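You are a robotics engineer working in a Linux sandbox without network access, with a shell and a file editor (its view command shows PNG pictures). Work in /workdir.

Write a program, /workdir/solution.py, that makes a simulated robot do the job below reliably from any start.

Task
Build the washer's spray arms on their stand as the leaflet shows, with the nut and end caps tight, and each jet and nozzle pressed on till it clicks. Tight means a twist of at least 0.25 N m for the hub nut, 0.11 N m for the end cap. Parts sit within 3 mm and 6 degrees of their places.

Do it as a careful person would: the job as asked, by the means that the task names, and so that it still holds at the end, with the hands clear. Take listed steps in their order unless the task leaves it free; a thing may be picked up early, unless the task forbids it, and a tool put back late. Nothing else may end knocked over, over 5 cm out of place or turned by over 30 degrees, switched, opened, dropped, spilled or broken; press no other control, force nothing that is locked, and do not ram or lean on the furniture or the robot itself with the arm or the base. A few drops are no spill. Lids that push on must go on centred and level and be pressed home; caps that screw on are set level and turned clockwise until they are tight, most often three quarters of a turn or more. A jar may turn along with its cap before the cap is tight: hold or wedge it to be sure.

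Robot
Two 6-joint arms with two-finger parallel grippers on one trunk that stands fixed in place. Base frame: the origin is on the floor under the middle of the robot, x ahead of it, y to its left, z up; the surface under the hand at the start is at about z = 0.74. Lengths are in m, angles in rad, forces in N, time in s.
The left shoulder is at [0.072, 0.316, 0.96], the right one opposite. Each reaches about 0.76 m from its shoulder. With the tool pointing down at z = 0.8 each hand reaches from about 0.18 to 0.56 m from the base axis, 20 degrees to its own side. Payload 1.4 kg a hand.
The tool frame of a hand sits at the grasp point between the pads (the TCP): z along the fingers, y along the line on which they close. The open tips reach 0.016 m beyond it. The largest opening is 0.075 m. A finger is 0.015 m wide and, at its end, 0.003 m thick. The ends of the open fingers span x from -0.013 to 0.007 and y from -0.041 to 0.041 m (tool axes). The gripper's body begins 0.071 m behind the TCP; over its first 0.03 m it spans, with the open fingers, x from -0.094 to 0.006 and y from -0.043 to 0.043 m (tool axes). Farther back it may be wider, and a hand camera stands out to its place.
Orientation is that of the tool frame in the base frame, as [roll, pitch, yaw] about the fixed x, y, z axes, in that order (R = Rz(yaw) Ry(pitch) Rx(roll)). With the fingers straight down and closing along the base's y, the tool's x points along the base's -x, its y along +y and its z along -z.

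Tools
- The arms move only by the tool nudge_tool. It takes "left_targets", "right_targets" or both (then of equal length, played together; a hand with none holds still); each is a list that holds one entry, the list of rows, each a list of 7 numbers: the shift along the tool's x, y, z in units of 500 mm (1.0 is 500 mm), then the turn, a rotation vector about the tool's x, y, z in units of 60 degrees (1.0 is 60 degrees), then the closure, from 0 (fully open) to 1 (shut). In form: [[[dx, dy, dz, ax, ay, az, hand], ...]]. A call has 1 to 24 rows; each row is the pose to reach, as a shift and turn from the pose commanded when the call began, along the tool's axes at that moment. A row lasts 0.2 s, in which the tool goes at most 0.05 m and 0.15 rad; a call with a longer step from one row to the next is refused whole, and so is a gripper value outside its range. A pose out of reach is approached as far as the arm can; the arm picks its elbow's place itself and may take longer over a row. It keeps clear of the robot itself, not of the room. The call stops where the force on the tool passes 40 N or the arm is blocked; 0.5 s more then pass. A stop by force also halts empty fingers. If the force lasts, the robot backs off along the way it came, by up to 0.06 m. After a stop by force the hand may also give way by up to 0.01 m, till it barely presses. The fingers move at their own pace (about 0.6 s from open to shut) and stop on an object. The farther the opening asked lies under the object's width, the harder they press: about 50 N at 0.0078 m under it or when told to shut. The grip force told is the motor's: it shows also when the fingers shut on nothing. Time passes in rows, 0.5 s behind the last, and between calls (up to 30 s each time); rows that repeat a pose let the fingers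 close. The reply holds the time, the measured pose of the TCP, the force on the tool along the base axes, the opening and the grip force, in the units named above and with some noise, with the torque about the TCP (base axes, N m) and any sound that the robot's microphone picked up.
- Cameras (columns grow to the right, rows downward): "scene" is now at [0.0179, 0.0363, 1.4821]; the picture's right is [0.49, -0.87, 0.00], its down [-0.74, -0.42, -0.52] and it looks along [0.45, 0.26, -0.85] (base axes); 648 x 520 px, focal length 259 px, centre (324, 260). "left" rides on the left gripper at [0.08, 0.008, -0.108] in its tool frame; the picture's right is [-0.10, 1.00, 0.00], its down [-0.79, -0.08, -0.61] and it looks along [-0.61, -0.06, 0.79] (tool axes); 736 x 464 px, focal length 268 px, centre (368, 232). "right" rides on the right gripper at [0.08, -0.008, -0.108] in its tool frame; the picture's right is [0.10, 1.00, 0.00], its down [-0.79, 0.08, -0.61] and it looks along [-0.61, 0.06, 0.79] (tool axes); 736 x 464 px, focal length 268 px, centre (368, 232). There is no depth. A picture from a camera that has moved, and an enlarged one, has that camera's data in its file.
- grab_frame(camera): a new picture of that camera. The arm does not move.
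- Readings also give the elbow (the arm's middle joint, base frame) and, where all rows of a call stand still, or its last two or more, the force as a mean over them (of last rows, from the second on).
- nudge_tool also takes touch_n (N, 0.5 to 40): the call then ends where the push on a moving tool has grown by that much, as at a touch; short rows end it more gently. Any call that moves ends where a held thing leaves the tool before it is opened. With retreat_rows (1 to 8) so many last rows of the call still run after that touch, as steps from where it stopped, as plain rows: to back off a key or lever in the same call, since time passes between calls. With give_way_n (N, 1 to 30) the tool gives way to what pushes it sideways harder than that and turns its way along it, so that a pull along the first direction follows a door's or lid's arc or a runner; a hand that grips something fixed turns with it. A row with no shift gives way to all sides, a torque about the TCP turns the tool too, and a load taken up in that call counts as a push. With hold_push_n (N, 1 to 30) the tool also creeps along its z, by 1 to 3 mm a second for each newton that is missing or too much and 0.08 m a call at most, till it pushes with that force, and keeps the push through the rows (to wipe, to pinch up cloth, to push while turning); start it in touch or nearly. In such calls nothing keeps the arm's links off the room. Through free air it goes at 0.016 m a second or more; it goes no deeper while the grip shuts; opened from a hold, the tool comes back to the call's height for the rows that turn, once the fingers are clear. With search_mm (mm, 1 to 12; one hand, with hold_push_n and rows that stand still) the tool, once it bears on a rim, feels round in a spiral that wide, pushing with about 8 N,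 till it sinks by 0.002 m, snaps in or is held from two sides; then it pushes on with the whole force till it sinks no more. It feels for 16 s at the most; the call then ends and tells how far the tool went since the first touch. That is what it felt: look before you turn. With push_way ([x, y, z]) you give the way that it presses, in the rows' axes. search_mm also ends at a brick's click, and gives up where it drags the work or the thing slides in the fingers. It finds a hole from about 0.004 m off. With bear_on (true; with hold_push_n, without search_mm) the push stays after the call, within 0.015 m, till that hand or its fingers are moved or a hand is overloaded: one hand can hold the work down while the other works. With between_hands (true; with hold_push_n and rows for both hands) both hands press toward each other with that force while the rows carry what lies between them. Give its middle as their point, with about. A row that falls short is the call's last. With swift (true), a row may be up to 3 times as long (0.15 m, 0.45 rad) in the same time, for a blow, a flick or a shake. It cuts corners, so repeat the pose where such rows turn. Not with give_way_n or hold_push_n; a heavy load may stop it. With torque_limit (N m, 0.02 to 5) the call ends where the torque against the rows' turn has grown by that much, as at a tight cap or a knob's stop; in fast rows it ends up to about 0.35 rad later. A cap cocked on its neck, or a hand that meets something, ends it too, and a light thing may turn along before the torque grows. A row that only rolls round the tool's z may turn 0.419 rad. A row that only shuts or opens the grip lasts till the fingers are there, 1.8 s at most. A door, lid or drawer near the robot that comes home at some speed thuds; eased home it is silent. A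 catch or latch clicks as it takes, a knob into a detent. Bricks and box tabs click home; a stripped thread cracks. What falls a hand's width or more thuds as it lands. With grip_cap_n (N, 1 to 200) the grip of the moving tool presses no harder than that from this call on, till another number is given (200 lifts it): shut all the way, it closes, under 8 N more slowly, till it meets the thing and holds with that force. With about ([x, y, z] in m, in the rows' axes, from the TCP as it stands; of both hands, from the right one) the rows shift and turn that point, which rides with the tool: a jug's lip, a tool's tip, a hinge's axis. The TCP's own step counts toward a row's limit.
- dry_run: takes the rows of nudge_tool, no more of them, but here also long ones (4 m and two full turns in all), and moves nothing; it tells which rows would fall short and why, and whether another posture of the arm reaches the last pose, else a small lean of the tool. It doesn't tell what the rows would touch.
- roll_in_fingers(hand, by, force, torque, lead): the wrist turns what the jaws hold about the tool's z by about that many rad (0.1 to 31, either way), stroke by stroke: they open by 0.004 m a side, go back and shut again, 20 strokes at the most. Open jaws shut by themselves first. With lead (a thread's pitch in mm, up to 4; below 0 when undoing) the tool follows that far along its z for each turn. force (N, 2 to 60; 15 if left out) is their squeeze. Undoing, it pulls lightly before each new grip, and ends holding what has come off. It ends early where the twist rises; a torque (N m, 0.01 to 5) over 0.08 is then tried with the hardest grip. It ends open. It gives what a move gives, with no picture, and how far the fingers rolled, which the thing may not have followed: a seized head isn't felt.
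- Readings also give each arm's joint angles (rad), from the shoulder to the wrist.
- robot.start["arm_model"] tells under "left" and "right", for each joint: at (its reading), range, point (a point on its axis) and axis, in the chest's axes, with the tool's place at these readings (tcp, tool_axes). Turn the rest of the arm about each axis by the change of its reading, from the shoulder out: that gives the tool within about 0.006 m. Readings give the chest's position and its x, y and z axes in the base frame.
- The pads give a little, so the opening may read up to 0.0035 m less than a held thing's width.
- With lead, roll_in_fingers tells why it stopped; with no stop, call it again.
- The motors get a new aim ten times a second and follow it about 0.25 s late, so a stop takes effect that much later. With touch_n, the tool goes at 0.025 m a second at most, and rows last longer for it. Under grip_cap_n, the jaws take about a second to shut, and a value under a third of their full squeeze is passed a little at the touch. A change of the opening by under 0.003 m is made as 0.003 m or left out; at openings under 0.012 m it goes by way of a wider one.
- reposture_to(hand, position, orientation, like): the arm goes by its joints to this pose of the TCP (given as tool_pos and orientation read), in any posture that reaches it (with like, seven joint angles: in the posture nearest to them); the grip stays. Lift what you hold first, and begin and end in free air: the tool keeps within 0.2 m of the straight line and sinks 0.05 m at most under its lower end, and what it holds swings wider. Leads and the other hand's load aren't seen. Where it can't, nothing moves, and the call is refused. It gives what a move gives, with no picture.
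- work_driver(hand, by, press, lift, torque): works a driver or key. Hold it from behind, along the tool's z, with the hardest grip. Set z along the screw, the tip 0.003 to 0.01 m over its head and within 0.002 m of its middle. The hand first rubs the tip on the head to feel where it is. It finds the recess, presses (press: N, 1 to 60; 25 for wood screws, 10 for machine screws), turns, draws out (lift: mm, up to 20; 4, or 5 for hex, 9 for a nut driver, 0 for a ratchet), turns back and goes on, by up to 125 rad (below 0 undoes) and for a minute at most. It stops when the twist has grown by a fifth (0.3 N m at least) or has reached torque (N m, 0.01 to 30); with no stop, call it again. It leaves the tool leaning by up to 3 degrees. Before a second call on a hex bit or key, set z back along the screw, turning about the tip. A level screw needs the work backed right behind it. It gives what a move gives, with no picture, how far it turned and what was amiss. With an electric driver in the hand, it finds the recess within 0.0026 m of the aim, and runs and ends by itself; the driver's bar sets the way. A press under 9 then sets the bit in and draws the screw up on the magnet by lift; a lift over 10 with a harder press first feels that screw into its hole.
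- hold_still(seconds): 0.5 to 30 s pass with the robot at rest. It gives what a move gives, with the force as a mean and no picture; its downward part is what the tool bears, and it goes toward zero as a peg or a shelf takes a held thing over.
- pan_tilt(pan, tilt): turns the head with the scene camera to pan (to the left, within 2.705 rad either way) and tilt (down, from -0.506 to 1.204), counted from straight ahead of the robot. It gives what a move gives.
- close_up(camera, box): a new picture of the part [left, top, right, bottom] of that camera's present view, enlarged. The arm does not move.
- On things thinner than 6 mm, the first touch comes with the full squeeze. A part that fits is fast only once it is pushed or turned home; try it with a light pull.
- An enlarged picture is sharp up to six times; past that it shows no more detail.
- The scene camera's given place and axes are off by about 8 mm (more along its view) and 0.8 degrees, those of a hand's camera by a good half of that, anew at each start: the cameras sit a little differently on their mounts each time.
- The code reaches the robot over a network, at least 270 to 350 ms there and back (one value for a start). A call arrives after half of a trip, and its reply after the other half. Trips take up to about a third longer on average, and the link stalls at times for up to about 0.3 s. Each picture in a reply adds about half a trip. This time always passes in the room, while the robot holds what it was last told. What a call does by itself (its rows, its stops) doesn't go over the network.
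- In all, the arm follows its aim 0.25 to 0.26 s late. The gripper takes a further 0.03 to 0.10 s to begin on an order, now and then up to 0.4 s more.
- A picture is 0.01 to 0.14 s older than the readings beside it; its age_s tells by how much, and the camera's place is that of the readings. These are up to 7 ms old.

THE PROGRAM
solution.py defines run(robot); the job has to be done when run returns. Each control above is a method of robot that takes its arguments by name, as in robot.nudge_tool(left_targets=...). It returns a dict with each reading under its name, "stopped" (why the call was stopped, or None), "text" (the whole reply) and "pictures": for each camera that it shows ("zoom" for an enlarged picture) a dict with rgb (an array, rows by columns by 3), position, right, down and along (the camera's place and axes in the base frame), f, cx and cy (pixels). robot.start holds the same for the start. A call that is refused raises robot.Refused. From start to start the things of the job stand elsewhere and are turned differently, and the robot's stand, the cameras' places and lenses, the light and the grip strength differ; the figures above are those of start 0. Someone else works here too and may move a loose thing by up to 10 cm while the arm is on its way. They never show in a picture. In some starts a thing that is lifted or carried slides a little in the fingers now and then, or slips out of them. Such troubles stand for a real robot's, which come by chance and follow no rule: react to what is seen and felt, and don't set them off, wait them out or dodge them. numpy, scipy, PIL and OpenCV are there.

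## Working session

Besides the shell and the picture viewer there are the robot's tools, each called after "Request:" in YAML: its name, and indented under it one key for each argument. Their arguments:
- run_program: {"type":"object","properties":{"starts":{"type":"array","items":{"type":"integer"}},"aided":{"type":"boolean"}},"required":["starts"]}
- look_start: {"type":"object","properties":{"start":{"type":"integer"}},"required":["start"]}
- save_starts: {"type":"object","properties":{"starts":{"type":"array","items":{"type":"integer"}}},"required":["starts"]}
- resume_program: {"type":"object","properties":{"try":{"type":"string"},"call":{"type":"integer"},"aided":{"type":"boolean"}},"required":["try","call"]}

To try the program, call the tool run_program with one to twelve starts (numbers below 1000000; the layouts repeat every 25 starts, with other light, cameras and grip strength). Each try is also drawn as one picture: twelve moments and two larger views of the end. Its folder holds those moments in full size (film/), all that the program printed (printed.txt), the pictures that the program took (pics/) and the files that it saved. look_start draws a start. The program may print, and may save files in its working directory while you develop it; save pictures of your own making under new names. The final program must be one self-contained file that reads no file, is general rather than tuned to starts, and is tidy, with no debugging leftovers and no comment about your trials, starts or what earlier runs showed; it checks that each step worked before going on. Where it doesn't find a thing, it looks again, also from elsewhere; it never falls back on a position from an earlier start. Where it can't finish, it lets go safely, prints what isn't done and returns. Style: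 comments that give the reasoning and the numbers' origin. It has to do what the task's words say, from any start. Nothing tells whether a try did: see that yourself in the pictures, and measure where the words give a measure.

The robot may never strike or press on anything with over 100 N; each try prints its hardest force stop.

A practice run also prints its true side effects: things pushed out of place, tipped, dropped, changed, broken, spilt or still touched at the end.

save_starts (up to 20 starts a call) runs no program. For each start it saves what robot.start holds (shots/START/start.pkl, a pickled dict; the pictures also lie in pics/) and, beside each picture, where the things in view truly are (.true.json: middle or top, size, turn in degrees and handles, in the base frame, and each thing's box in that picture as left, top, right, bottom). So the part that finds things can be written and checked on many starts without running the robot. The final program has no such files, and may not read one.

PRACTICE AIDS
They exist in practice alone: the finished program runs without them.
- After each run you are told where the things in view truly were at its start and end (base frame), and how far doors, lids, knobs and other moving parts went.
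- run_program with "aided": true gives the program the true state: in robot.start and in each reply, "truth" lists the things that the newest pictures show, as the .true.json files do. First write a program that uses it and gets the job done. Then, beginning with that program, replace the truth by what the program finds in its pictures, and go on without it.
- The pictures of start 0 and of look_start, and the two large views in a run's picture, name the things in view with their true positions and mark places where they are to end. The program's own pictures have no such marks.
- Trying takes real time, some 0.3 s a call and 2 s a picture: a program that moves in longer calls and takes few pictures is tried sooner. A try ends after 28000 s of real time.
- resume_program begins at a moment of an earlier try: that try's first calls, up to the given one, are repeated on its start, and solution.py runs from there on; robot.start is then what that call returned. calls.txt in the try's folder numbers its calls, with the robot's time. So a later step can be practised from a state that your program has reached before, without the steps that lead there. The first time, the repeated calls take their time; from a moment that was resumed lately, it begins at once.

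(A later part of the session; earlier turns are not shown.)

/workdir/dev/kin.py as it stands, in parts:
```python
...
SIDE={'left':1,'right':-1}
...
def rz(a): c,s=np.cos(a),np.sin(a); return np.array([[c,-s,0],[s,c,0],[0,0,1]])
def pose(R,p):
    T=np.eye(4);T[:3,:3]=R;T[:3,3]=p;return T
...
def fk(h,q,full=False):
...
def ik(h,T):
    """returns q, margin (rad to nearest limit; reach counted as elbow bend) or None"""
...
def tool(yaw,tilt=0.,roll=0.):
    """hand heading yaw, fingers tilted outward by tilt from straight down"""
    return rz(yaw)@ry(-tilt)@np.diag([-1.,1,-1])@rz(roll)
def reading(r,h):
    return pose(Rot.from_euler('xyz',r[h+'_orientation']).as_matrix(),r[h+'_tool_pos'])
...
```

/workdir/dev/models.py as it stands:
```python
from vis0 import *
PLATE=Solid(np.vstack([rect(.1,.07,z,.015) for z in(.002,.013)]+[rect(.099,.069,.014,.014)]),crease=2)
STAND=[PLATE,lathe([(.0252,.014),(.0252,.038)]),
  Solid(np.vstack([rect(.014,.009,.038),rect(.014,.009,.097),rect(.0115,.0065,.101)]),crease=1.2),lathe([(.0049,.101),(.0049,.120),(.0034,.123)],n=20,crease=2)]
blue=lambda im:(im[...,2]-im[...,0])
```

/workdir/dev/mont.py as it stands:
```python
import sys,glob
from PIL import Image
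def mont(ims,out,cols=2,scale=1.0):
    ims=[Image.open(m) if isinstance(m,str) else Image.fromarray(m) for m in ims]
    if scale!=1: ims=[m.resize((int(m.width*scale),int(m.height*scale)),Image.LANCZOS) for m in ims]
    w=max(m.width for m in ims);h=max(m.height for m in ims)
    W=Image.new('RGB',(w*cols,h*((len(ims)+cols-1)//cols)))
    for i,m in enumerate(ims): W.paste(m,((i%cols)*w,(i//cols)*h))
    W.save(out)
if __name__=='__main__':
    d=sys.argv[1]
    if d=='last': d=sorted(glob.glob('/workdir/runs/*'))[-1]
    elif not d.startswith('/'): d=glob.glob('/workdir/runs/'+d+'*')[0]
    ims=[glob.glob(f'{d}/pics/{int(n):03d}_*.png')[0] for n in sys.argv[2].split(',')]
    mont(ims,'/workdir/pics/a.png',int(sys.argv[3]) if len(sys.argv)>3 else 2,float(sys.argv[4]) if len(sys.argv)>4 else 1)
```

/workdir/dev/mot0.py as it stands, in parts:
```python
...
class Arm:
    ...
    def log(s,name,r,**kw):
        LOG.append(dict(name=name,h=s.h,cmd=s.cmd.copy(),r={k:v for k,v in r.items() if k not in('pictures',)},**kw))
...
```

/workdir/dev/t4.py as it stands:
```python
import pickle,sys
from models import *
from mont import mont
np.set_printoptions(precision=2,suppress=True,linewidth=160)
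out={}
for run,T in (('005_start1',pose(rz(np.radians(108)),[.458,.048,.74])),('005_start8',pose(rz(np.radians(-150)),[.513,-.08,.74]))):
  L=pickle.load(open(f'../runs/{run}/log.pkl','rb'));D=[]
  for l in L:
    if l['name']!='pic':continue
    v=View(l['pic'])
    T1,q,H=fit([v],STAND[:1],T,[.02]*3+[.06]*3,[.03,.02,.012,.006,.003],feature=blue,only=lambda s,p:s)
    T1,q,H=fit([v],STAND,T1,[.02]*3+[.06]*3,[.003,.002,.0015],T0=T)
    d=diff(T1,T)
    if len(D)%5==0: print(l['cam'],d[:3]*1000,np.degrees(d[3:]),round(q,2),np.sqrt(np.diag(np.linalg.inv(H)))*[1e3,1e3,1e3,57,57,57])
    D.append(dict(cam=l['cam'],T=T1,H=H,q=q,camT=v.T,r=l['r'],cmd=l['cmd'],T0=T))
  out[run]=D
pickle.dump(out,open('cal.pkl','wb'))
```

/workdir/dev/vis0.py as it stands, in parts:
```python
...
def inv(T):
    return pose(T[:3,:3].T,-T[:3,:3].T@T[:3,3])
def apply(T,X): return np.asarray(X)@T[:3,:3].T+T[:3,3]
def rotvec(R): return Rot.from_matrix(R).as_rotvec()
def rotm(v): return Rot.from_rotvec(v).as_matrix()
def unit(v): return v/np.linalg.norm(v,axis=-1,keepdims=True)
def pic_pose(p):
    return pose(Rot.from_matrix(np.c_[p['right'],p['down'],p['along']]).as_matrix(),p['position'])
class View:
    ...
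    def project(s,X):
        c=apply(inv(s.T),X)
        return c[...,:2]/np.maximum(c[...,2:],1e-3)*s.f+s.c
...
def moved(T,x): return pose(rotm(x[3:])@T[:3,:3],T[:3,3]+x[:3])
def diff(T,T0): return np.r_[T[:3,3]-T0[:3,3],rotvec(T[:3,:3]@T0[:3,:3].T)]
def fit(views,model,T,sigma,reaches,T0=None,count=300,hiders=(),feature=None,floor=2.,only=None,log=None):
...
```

```bash
cd /workdir/dev; python - <<'E'
import pickle,numpy as np
from vis0 import *
np.set_printoptions(precision=4,suppress=True,linewidth=160)
for run in ('005_start1','005_start8'):
  L=pickle.load(open(f'../runs/{run}/log.pkl','rb'))
  print({k:v for k,v in L[3]['r'].items() if k!='truth'})
  Ms={'left':[],'right':[]}
  for l in L:
    if l['name']=='nudge': last=l
    elif l['cam'] in Ms: Ms[l['cam']].append(inv(reading(last['r'],l['cam']))@pic_pose(l['pic']))
  for h in Ms: print(h,np.mean(Ms[h],0)[:3],np.std(Ms[h],0)[:3].max())
E
sed -i "s/    if l\['name'\]!='pic':continue/    if l['name']!='pic':last=l;continue/; s/r=l\['r'\],cmd/r=last['r'],cmd/" t4.py; python t4.py >/dev/null; python t5.py
```

```text
{'stopped': None, 'text': '4.98 times; it has an f, cx and cy of its own', '4.98 times; it has an f, cx and cy of its own': ''}
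left [[-0.0977 -0.7867 -0.6095  0.0781]
 [ 0.9952 -0.0773 -0.0597  0.0076]
 [-0.0001 -0.6124  0.7905 -0.1078]] 0.005766422511157923
right [[ 0.098  -0.7868 -0.6093  0.0797]
 [ 0.9952  0.0775  0.06   -0.0082]
 [ 0.     -0.6122  0.7907 -0.1066]] 0.005467750997542544
{'stopped': None, 'text': '5.00 times; it has an f, cx and cy of its own', '5.00 times; it has an f, cx and cy of its own': ''}
left [[-0.0981 -0.7863 -0.61    0.0781]
 [ 0.9952 -0.0776 -0.06    0.0076]
 [-0.0001 -0.613   0.7901 -0.108 ]] 0.005459086220298766
right [[ 0.0976 -0.7859 -0.6105  0.0797]
 [ 0.9952  0.0773  0.0596 -0.0082]
 [ 0.0004 -0.6134  0.7898 -0.1066]] 0.005277146807776917
005_start1 left 35 off chi 5.73 [1.25 1.88 1.44 0.26 0.22 0.24]
005_start1 left 35 off+sag chi 5.43 [1.51 1.48 1.45 0.28 0.22 0.23]
   mount [ 2.38 -6.78 -5.78 -0.19  0.03 -0.05]
[[ 1.32 -0.76  0.99  0.46  1.59 -3.63]
 [-0.    0.07  0.07  0.33 -0.15 -1.72]]
005_start1 left 35 off+sag+gsign chi 4.91 [1.34 1.6  1.16 0.23 0.2  0.24]
005_start1 left 35 off+sag+dir chi 4.08 [1.15 1.42 1.53 0.26 0.2  0.19]
005_start1 left 35 off+sag+gsign+dir chi 3.32 [1.09 1.43 1.21 0.24 0.19 0.2 ]
005_start1 left 35 off+sag+sincos chi 4.52 [0.91 1.63 1.12 0.31 0.26 0.22]
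005_start1 left 35 all chi 2.5 [0.65 1.12 0.95 0.26 0.21 0.17]
   mount [ 2.5  -6.83 -6.2  -0.17  0.09 -0.1 ]
[[ 2.49 -4.66  1.65 -1.14  2.56 -3.55]
 [ 0.    0.54 -0.27  1.09  2.02 -0.09]
 [ 0.    0.21  1.65  0.01  0.21 -0.64]
 [-0.18  0.02 -0.06 -0.13 -0.06 -0.06]
 [ 0.14 -3.18 -0.78  1.55  1.47 -0.11]
 [-1.14  1.44 -0.44 -0.37 -0.91 -0.06]]
005_start1 right 27 off chi 4.98 [1.24 1.35 0.9  0.18 0.26 0.21]
005_start1 right 27 off+sag chi 4.34 [1.19 1.25 0.89 0.18 0.17 0.2 ]
   mount [-0.05  0.66 -4.5  -0.07  0.38 -0.05]
[[-0.06 -2.33  2.51 -4.12 -1.   -1.2 ]
 [ 0.    0.1  -0.13  0.41  2.19  5.15]]
005_start1 right 27 off+sag+gsign chi 4.21 [1.18 1.22 0.92 0.19 0.17 0.2 ]
005_start1 right 27 off+sag+dir chi 2.96 [0.72 0.62 0.75 0.11 0.15 0.13]
005_start1 right 27 off+sag+gsign+dir chi 2.94 [0.69 0.65 0.74 0.11 0.15 0.12]
005_start1 right 27 off+sag+sincos chi 4.02 [1.07 1.16 0.83 0.21 0.2  0.2 ]
005_start1 right 27 all chi 2.21 [0.61 0.7  0.84 0.2  0.24 0.13]
   mount [ 0.06  1.1  -4.22 -0.03  0.42 -0.14]
[[ 1.12 -2.4   2.23 -4.79 -1.35 -0.82]
 [ 0.    0.12 -0.16  1.54  4.99 -0.01]
 [ 0.   -2.4   2.23 -0.03 -0.05  0.43]
 [-0.16 -0.03 -0.02 -0.03 -0.17 -0.15]
 [ 0.3   1.68 -0.79  1.03  1.4   0.09]
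 [-1.14  0.86 -0.74 -0.84  0.4  -0.18]]
005_start8 left 34 off chi 5.22 [1.46 1.55 0.8  0.32 0.2  0.21]
005_start8 left 34 off+sag chi 4.84 [1.41 1.37 0.83 0.28 0.21 0.2 ]
   mount [ 9.45  4.94 -9.72 -0.16  0.03 -0.2 ]
[[-1.21 -1.77  2.65 -0.98 -3.57 -2.52]
 [ 0.    0.06 -0.03  0.13  1.31 18.05]]
005_start8 left 34 off+sag+gsign chi 4.58 [1.33 1.34 0.8  0.25 0.23 0.2 ]
005_start8 left 34 off+sag+dir chi 2.86 [0.78 0.89 0.65 0.22 0.14 0.11]
005_start8 left 34 off+sag+gsign+dir chi 2.64 [0.74 0.89 0.65 0.22 0.15 0.11]
005_start8 left 34 off+sag+sincos chi 4.25 [1.25 1.34 0.74 0.3  0.23 0.27]
005_start8 left 34 all chi 2.02 [0.71 0.67 0.59 0.22 0.15 0.12]
   mount [ 9.47  4.54 -8.33 -0.25 -0.2  -0.09]
[[ 0.71  0.24 -0.07 -0.89 -4.18 -2.5 ]
 [-0.    0.01 -0.02  1.26 -3.75  0.05]
 [-0.    0.24 -0.07 -0.06  0.2   0.99]
 [-0.14 -0.05  0.03 -0.02 -0.13 -0.04]
 [ 0.39  0.42  0.71  0.78 -0.98  0.2 ]
 [-1.61 -0.61 -0.72 -0.95  0.75 -0.03]]
005_start8 right 37 off chi 6.92 [1.09 1.84 1.07 0.24 0.25 0.2 ]
005_start8 right 37 off+sag chi 6.41 [1.16 1.61 1.08 0.29 0.14 0.2 ]
   mount [-1.63  3.42  5.28  0.59 -0.15 -0.25]
[[ 0.18 -1.78  1.43  2.09 -0.4  -3.43]
 [-0.    0.08 -0.02  0.89  2.89  9.6 ]]
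005_start8 right 37 off+sag+gsign chi 6.12 [1.09 1.56 1.04 0.31 0.12 0.2 ]
005_start8 right 37 off+sag+dir chi 5.78 [1.35 1.45 0.93 0.3  0.19 0.22]
005_start8 right 37 off+sag+gsign+dir chi 5.16 [1.16 1.33 1.04 0.31 0.17 0.21]
005_start8 right 37 off+sag+sincos chi 6.04 [1.01 1.48 1.16 0.34 0.16 0.2 ]
005_start8 right 37 all chi 4.79 [0.73 1.25 0.85 0.35 0.17 0.24]
   mount [-2.5   2.73  5.67  0.45 -0.01 -0.25]
[[ 2.27  1.86 -2.42  4.28  2.62 -3.59]
 [ 0.   -0.74  0.86 -0.44  2.06 -0.06]
 [-0.    1.86 -2.42  0.35  0.32  0.34]
 [-0.11 -0.15  0.02 -0.01 -0.11  0.17]
 [-1.59  6.52  0.87 -1.34  0.44 -0.07]
 [-1.71 -1.04 -0.63 -0.71 -2.83  0.29]]
```

```bash
cd /workdir/dev
cat > mot1.py <<'E'
from vis0 import *
import pickle,time
np.set_printoptions(precision=4,suppress=True,linewidth=160)
D=np.radians
DEAD=D([.5,1.4,.95,1.3,.9,.8]);BIAS=D([0,.17,.2,0,0,0]);PLAY=D(.15)
LOG=[]
OUT=open('out.txt','w')
def say(*a): print(*a,file=OUT,flush=True)
def save(): pickle.dump(LOG,open('log.pkl','wb'))
def extra(r):
    return [l for l in r['text'].split('\n') if not l.startswith(('left_','right_','chest','head','time_s','left joints','right joints'))]
def lerp(A,B,s):
    return pose(A[:3,:3]@rotm(s*rotvec(A[:3,:3].T@B[:3,:3])),A[:3,3]+s*(B[:3,3]-A[:3,3]))
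def shift(T,d): return pose(T[:3,:3],T[:3,3]+d)
def trans(*d): return pose(np.eye(3),d)
def gravity(h,q):
    T,P,A=fk(h,q,True);tau=np.zeros(6)
    for c,m,l in(((P[1]+P[2])/2,1.47,2),((P[2]+P[3])/2,.98,3),(P[4],.6,4),(apply(T,[-.04,0,-.10]),.8,6)):
        tau[:l]+=np.sum(A[:l]*np.cross(c-P[:l],[0,0,-9.81*m]),1)
    return tau
class Arm:
    SIG=np.r_[[.035]*6,[.005,.004,.006],[.006]*3,[1e-5,.001,.001,.006,.006,.006],[.001]*6]
    def __init__(s,robot,h):
        s.robot=robot;s.h=h;r=robot.start
        s.q=ik(h,reading(r,h))[0];s.play=np.zeros(6);s.cmd=reading(r,h)
        s.mount=pose(Rot.from_matrix(np.array([[-.0979*SIDE[h],-.7865,-.6098],[.9952,-.0774*SIDE[h],-.0598*SIDE[h]],[0,-.6127,.7903]])).as_matrix(),[.0797,.008*SIDE[h],-.1075])
        s.mount=inv(reading(r,h))@pic_pose(r['pictures'][h]) if r.get('pictures') and h in r['pictures'] else s.mount
        s.p0=np.r_[np.zeros(18),D([.15,0,0,.05,.12,.12])];s.p=s.p0.copy();s.tcp=np.eye(4)
        s.grip=float(np.clip(1-r[h+'_grip_width']/0.075,0,1)) if r[h+'_finger_force']<3 else 1.
        s.take(r);s.obs=[]
    def set_q(s,q):
        s.play=np.clip(s.play+(q-s.q)/PLAY,-1,1);s.q=q
    def take(s,r):
        s.r=r;s.set_q(ik(s.h,reading(r,s.h))[0]);s.width=r[s.h+'_grip_width'];s.force=np.array(r[s.h+'_force'])
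        return r
    def error(s,q,play,p=None):
        p=s.p if p is None else p
        return p[:6]+p[12:18]*gravity(s.h,q)-p[18:24]*play
    def camera(s,q=None,play=None,p=None):
        q=s.q if q is None else q;play=s.play if play is None else play;p=s.p if p is None else p
        return fk(s.h,q+s.error(q,play,p))@moved(s.mount,p[6:12])
    @property
    def T(s): return fk(s.h,s.q+s.error(s.q,s.play))@s.tcp
    def solve(s,T):
        q,m=ik(s.h,T@inv(s.tcp))
        if q is None: raise RuntimeError('out of reach')
        return q-s.error(q,np.clip(s.play+(q-s.error(q,s.play)-s.q)/PLAY,-1,1))
    def call(s,name,**kw):
        r=s.take(getattr(s.robot,name)(**kw))
        LOG.append(dict(name=name,h=s.h,cmd=s.cmd.copy(),kw={k:v for k,v in kw.items() if 'targets' not in k},r={k:v for k,v in r.items() if k!='pictures'},T=s.T))
        if extra(r): say('   [%s %s]'%(s.h,name),r['time_s'],extra(r))
        return r
    def rows(s,poses,grips=None,**kw):
        for i in range(0,len(poses),24):
            rows=[]
            for k,P in enumerate(poses[i:i+24]):
                E=inv(s.cmd)@P
                rows.append([*map(float,E[:3,3]/0.5),*map(float,rotvec(E[:3,:3])/(np.pi/3)),float(s.grip if grips is None else grips[i+k])])
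            s.cmd=P.copy();s.grip=rows[-1][-1]
            r=s.call('nudge_tool',**{s.h+'_targets':[rows]},**kw)
            if r['stopped']: s.cmd=fk(s.h,s.q);break
        return r
    def sync(s):
        T=fk(s.h,s.q);s.cmd=T
        return s.call('reposture_to',hand=s.h,position=T[:3,3].tolist(),orientation=Rot.from_matrix(T[:3,:3]).as_euler('xyz').tolist(),like=s.r[s.h+'_joint angles'])
    def follow(s,Q,hold=2,lead=True,**kw):
        """motor angles to pass through"""
        qc=ik(s.h,s.cmd)[0];last=s.q;off=qc-s.q;P=[s.cmd]
        for q in Q:
            move=np.abs(q-last)>D(.12)
            off=np.where(move,np.sign(q-last)*DEAD-BIAS,off) if lead else 0*off;last=np.where(move,q,last)
            T=fk(s.h,last+off);E=inv(P[-1])@T
            n=int(max(np.linalg.norm(E[:3,3])/.049,np.linalg.norm(rotvec(E[:3,:3]))/.147))+1
            A=P[-1];P+=[lerp(A,T,(i+1)/n) for i in range(n)]
        return s.rows(P[1:]+[P[-1]]*hold,**kw)
    def joints(s,q,**kw):
        n=1
        while True:
            Q=[s.q+(q-s.q)*i/n for i in range(n+1)];P=[fk(s.h,x) for x in Q]
            if all(np.linalg.norm(a[:3,3]-b[:3,3])<0.046 and np.linalg.norm(rotvec(a[:3,:3].T@b[:3,:3]))<0.138 for a,b in zip(P,P[1:])): break
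            n+=1
        return s.follow(Q[1:],**kw)
    def travel(s,T,**kw): return s.joints(s.solve(T),**kw)
    def line(s,T,step=.02,**kw):
        A=s.T;E=inv(A)@T;n=int(max(np.linalg.norm(E[:3,3])/step,np.linalg.norm(rotvec(E[:3,:3]))/(step*4)))+1
        return s.follow([s.solve(lerp(A,T,(i+1)/n)) for i in range(n)],**kw)
    def open(s,w,n=1,**kw):
        return s.rows([s.cmd]*n,[float(np.clip(1-w/0.075,0,1))]*n,**kw)
    def look(s,X=None,k=1):
        if X is None: pic=s.robot.grab_frame(camera=s.h)['pictures'][s.h]
        else:
            c=apply(inv(s.camera()),X);u=c[:2]/c[2]*267.6+[368,232];w=np.array([368,232])/k
            u=np.clip(u,w,[736,464]-w);pic=s.robot.close_up(camera=s.h,box=[int(round(b)) for b in(*(u-w),*(u+w))])['pictures']['zoom']
        s.set_q(ik(s.h,pic_pose(pic)@inv(s.mount))[0])
        v=View(pic,s.camera());v.q=s.q;v.play=s.play
        LOG.append(dict(name='pic',h=s.h,pic=pic,camT=v.T,q=s.q,play=s.play,T=s.T,width=s.width))
        return v
def scene(robot,X=None,k=1,ref=None):
    if X is None: pic=robot.grab_frame(camera='scene')['pictures']['scene']
    else:
        w=ref.size/2/k;u=np.clip(ref.project(X),w,ref.size-w);pic=robot.close_up(camera='scene',box=[int(round(b)) for b in(*(u-w),*(u+w))])['pictures']['zoom']
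    LOG.append(dict(name='pic',h='scene',pic=pic))
    return View(pic)
E
cat > cal1.py <<'E'
from mot1 import *
from models import *
from scipy.optimize import least_squares
def level(x): return pose(rz(x[2]),[x[0],x[1],.74])
def see_stand(A,S,v):
    loose=len(A.obs)<3
    sig=[.02]*3+[.06]*3 if loose else [.006]*3+[.02]*3
    T,q,H=fit([v],STAND[:1],S,sig,[.035,.025,.012,.006,.003] if loose else [.012,.006,.003],feature=blue,only=lambda s,p:s)
    T,q,H=fit([v],STAND,T,[.02]*3+[.06]*3,[.003,.002,.0015],T0=S)
    say('stand',A.h,(diff(T,S)*[1e3,1e3,1e3,57,57,57]).round(1),round(q,2))
    if q>.75:
        W=np.linalg.inv(np.linalg.cholesky(np.linalg.inv(H)+np.diag([.0005**2]*3+[.002**2]*3)))
        A.obs.append((v.q,v.play,v.T,T,W))
    return q>.75
def calibrate(arms,x,x0):
    def res(z):
        S=level(z[:3]);R=[(z[:3]-x0)/[.008,.008,.02]]
        for i,A in enumerate(arms):
            p=z[3+24*i:27+24*i]*A.SIG+A.p0;R.append((p-A.p0)/A.SIG)
            R+=[W@diff(cT@inv(A.camera(q,play,p))@S,T) for q,play,cT,T,W in A.obs]
        return np.concatenate(R)
    z=np.concatenate([x]+[(A.p-A.p0)/A.SIG for A in arms])
    s=least_squares(res,z,loss='soft_l1',f_scale=2,x_scale=np.r_[.008,.008,.02,np.ones(24*len(arms))],max_nfev=6)
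    for i,A in enumerate(arms): A.p=s.x[3+24*i:27+24*i]*A.SIG+A.p0
    return s.x[:3]
def park(A): A.joints(np.array([SIDE[A.h]*1.2,-0.5,1.3,1.2,0,0]))
def calib_poses(A,st,n=9):
    h=A.h;rng=np.random.default_rng(1);C=[]
    while len(C)<150:
        p=np.array([rng.uniform(0.2,0.6),st[1]+rng.uniform(-0.3,0.3),rng.uniform(0.93,1.0)])
        yaw=np.arctan2(p[1]-0.3*SIDE[h],p[0]-0.06)
        T=pose(tool(yaw+rng.uniform(-.5,.5),D(rng.choice([0,rng.uniform(-20,50)])),D(rng.uniform(-100,100))),p)
        q,m=ik(h,T)
        if q is None or m<0.15 or p[1]*SIDE[h]<-.1: continue
        c=apply(inv(T@A.mount),st);u=c[:2]/c[2]*268+[368,232]
        if c[2]<0.1 or np.linalg.norm(c)>0.55 or not(170<u[0]<570 and 80<u[1]<170): continue
        C.append(q)
    C=np.array(C);pick=[int(np.argmin(np.abs(C-C.mean(0)).sum(1)))]
    while len(pick)<n: pick.append(int(np.argmax(np.min(np.linalg.norm(C[:,None]-C[pick],axis=2),1))))
    C=list(C[pick]);out=[C.pop(0)]
    while C: out.append(C.pop(int(np.argmin([np.abs(c-out[-1]).max() for c in C]))))
    return out
def safe_joints(A,q,floor=.91):
    if min(fk(A.h,A.q+(q-A.q)*s)[2,3] for s in np.linspace(0,1,12))<floor:
        mid=(A.q+q)/2;mid[1]-=.25;A.joints(mid,hold=0)
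    A.joints(q)
def startup(robot,sides=('left','right')):
    arms=[Arm(robot,h) for h in SIDE]
    t=[t for t in robot.start['truth'] if t['name']=='arm stand'][0];x0=np.r_[t['centre'][:2],D(t['yaw'])];x=x0
    for A in arms: park(A)
    for A in arms:
        if A.h not in sides: continue
        A.joints(ik(A.h,pose(tool(0),[0.3,0.3*SIDE[A.h],0.98]))[0],hold=0)
        for q in calib_poses(A,np.r_[x[:2],.75]):
            safe_joints(A,q)
            if see_stand(A,level(x),A.look()): calibrate([A],x0,x0) if 0 else None;x=calibrate(arms,x,x0)
        A.joints(ik(A.h,pose(tool(0),[0.3,0.3*SIDE[A.h],0.98]))[0],hold=0);park(A)
        say(A.h,np.degrees(A.p[:6]).round(2),(A.p[6:9]*1e3).round(1),np.degrees(A.p[9:]).round(2),x-x0)
    return arms,x
def aim(A,X,tilt,dist,side=0,roll=0):
    """tool pose that has X in the camera above the fingertips, dist away"""
    h=A.h;yaw=np.arctan2(X[1]-.3*SIDE[h],X[0]-.06)+side;R=tool(yaw,tilt,roll)
    c=A.mount[:3,3]+dist*unit(A.mount[:3,:3]@[0,-.33,1])
    return pose(R,X-R@c)
E
cat > e4.py <<'E'
def run(robot):
    try:
        (L,R),x=startup(robot)
        for A in (L,R):
            A.joints(ik(A.h,pose(tool(0),[0.3,0.3*SIDE[A.h],0.98]))[0])
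            for w in (.075,.05,.03,.012):
                A.open(w,2);A.look(apply(A.T,[0,0,.01]),3)
            A.open(.075)
            seen=set()
            for t in robot.start['truth']:
                X=np.array(t['centre']);key=(t['name'],t['tilt'])
                if (X[1]>.05)!=(A.h=='left') or key in seen or t['name']=='arm stand': continue
                seen.add(key)
                spots=[X] if 'arm'!=t['name'][-3:] else [X+[d*t['size'][0],0,0] for d in(-.42,-.2,0,.3)]
                for Y in spots:
                    n=0
                    for tilt,side in((0,0),(20,.4),(55,-.3),(35,0),(45,0)):
                        if n==3: break
                        T=aim(A,Y,D(tilt),.2 if tilt<50 else .24,side)
                        T=shift(T,[0,0,max(0,.83-T[2,3])])
                        q,m=ik(A.h,T)
                        if q is None or m<.1: continue
                        A.travel(T);n+=1
                        v=A.look(Y,5.75 if max(t['size'])<.06 else 3);LOG[-1]['thing']=t
                        say(t['name'],tilt,(diff(A.T,T)*[1e3,1e3,1e3,57,57,57]).round(1))
            A.joints(ik(A.h,pose(tool(0),[0.3,0.3*SIDE[A.h],0.98]))[0],hold=0);park(A)
    finally: save()
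E
cat > build.sh <<'E'
#!/bin/bash
cd /workdir/dev; cat "$@" | grep -v '^from \(kin\|mot\|vis\|models\|cal\|s[0-9]\)[a-z0-9_]* import' > ../solution.py; python -m py_compile ../solution.py
E
./build.sh kin.py vis0.py models.py mot1.py cal1.py e4.py
```

```text
(no output)
```

Request:
run_program:
  starts: [1]
  aided: true

```text
start 1: the program ran to its end; ended at 312 s after 191 calls; force stops 0; side effects: none; picture: runs/006_start1/film.png
truly, at the start (base frame, m): arm stand middle [0.458, 0.048, 0.802], turned 108.0 degrees; bearing ring middle [0.542, 0.449, 0.752], turned -14.0 degrees; wash arm middle [0.545, 0.29, 0.772], turned 0.0 degrees; arm spacer middle [0.718, -0.311, 0.757], turned 24.0 degrees; rinse arm middle [0.545, -0.17, 0.768], turned 0.0 degrees; thrust washer middle [0.505, -0.3, 0.76], turned -90.0 degrees; hub nut middle [0.38, -0.277, 0.758], turned 39.0 degrees; end cap middle [0.41, 0.42, 0.757], turned -90.0 degrees; end cap middle [0.46, 0.4, 0.757], turned -141.0 degrees; wash jet middle [0.333, 0.431, 0.749], turned 56.0 degrees; wash jet middle [0.47, 0.355, 0.757], turned -90.0 degrees; wash jet middle [0.674, 0.444, 0.757], turned -60.0 degrees; rinse nozzle middle [0.458, -0.324, 0.757], turned -103.0 degrees; rinse nozzle middle [0.507, -0.097, 0.749], turned 66.0 degrees; rinse nozzle middle [0.51, -0.238, 0.757], turned -84.0 degrees; rinse nozzle middle [0.673, -0.251, 0.757], turned -102.0 degrees
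truly, at the end (base frame, m): arm stand middle [0.458, 0.048, 0.802], turned 108.0 degrees; bearing ring middle [0.542, 0.449, 0.752], turned -14.0 degrees; wash arm middle [0.545, 0.29, 0.772], turned 0.0 degrees; arm spacer middle [0.718, -0.311, 0.757], turned 24.0 degrees; rinse arm middle [0.545, -0.17, 0.768], turned 0.0 degrees; thrust washer middle [0.505, -0.3, 0.76], turned -90.0 degrees; hub nut middle [0.38, -0.277, 0.758], turned 39.0 degrees; end cap middle [0.41, 0.42, 0.757], turned -90.0 degrees; end cap middle [0.46, 0.4, 0.757], turned -141.0 degrees; wash jet middle [0.333, 0.431, 0.749], turned 56.0 degrees; wash jet middle [0.47, 0.355, 0.757], turned -90.0 degrees; wash jet middle [0.53, 0.355, 0.757], turned -90.0 degrees; wash jet middle [0.674, 0.444, 0.757], turned -60.0 degrees; rinse nozzle middle [0.458, -0.324, 0.757], turned -103.0 degrees; rinse nozzle middle [0.507, -0.097, 0.749], turned 66.0 degrees; rinse nozzle middle [0.51, -0.238, 0.757], turned -84.0 degrees
```

```bash
cd /workdir; d=$(ls -d runs/* | tail -1); head -32 $d/out.txt
```

```text
stand left [ 15.  -11.    7.    0.5  -2.6  -3.4] 0.96
stand left [-27.3  14.8 -16.7   1.6   1.4  -3.4] 0.95
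stand left [-4.2  7.4 -3.   0.4 -0.3  0.1] 0.95
stand left [ 1.6  5.8  0.4 -0.4 -0.8  0.3] 0.95
stand left [-2.3 -2.1 -3.5  0.2  0.7 -0.1] 0.94
stand left [-2.4 -0.1 -1.4 -0.5  0.8 -0.2] 0.97
stand left [ 0.3 -0.9  2.3 -0.4  0.7  0.1] 0.94
stand left [-0.7 -0.7  0.8 -0.3  0.4 -0.3] 0.97
stand left [-2.2  2.   0.2  0.   0.6  0.1] 0.92
left [ 1.01 -0.09 -0.22  1.26  1.62 -3.57] [ 3.5 -5.9 -2.6] [-0.12 -0.17 -0.   -0.    0.06  0.02  0.62 -0.55 -0.02  0.15  0.07 -0.06  0.1   0.14  0.09] [-0.005  -0.003   0.0095]
stand right [  6.1 -19.3 -16.5  -2.7   2.2  -1.5] 0.92
stand right [ 9.7  9.8  3.4 -0.4  0.3  0.7] 0.92
stand right [  3.2   1.2 -12.7  -1.1   2.2   0.1] 0.96
stand right [-1.3  8.7 -8.9 -0.3  2.6 -0.2] 0.91
   [right nudge_tool] 78.6 ["right hand out of reach, approached as far as the arm can: row 7 (row 7: the arm would meet the robot's body; short by 0.007 m and 0.14 rad)"]
stand right [ 2.8  2.5 -3.4 -0.1  0.6 -0.4] 0.88
stand right [-2.1  1.9 -0.5  0.2  0.2  0.2] 0.91
stand right [-2.1 -1.   1.5  0.   0.4 -0. ] 0.93
stand right [-5.3 -0.6 -0.2  0.1 -0.5  0.2] 0.9
stand right [ 1.9 -0.2  0.3  0.3 -0.4 -0.2] 0.89
   [right nudge_tool] 115.1 ["right hand out of reach, approached as far as the arm can: row 5 (row 5: the arm would meet the robot's body; short by 0.013 m and 0.122 rad)"]
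right [ 1.21 -1.09  0.64 -3.93 -0.73 -1.53] [ 1.  -1.2 -8. ] [-0.38  0.26 -0.02 -0.    0.1   0.02  0.64 -0.03 -0.01  0.08 -0.01 -0.04 -0.02  0.07  0.09] [0.0027 0.0097 0.0394]
bearing ring 20 [-1.2  1.2 -0.4 -0.3  0.3  0.5]
bearing ring 55 [-1.1 -0.   1.1  0.2  0.  -0.1]
bearing ring 35 [-0.5 -2.8  0.6 -0.2 -0.   0.1]
wash arm 0 [-1.8 -2.9 -0.7 -0.3  0.1 -0.5]
wash arm 20 [-0.2 -0.1  0.7  0.1 -0.2  0.1]
wash arm 35 [-0.2  0.1  2.4 -0.  -0.2 -0.2]
wash arm 0 [-1.4 -1.  -0.7 -0.4  0.3 -0. ]
wash arm 20 [-2.  -0.  -0.3  0.1  0.3  0.3]
wash arm 55 [-0.5 -0.2  2.   0.3 -0.3 -0.1]
wash arm 20 [-1.  -3.2  0.8  0.1 -0.3  0. ]
```

```bash
cd /workdir/dev; python - <<'E'
import pickle
from mont import mont
L=pickle.load(open('../runs/006_start1/log.pkl','rb'))
P=[l for l in L if l['name']=='pic' and 'thing' in l]
print([(i,l['thing']['name'],l['thing']['tilt']) for i,l in enumerate(P)])
sm=[l['pic']['rgb'][32:-32,118:-118] for l in P if l['thing']['name'][-3:]!='arm']
mont(sm[:12],'../pics/a.png',3,1);mont(sm[12:],'../pics/b.png',4,.9)
E
```

```text
[(0, 'bearing ring', 0), (1, 'bearing ring', 0), (2, 'bearing ring', 0), (3, 'wash arm', 0), (4, 'wash arm', 0), (5, 'wash arm', 0), (6, 'wash arm', 0), (7, 'wash arm', 0), (8, 'wash arm', 0), (9, 'wash arm', 0), (10, 'wash arm', 0), (11, 'wash arm', 0), (12, 'wash arm', 0), (13, 'wash arm', 0), (14, 'wash arm', 0), (15, 'end cap', 0), (16, 'end cap', 0), (17, 'end cap', 0), (18, 'wash jet', 180), (19, 'wash jet', 180), (20, 'wash jet', 180), (21, 'wash jet', 0), (22, 'wash jet', 0), (23, 'wash jet', 0), (24, 'arm spacer', 0), (25, 'arm spacer', 0), (26, 'arm spacer', 0), (27, 'rinse arm', 0), (28, 'rinse arm', 0), (29, 'rinse arm', 0), (30, 'rinse arm', 0), (31, 'rinse arm', 0), (32, 'rinse arm', 0), (33, 'rinse arm', 0), (34, 'rinse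 arm', 0), (35, 'rinse arm', 0), (36, 'rinse arm', 0), (37, 'rinse arm', 0), (38, 'rinse arm', 0), (39, 'thrust washer', 0), (40, 'thrust washer', 0), (41, 'thrust washer', 0), (42, 'hub nut', 0), (43, 'hub nut', 0), (44, 'hub nut', 0), (45, 'rinse nozzle', 0), (46, 'rinse nozzle', 0), (47, 'rinse nozzle', 0), (48, 'rinse nozzle', 180), (49, 'rinse nozzle', 180), (50, 'rinse nozzle', 180)]
```

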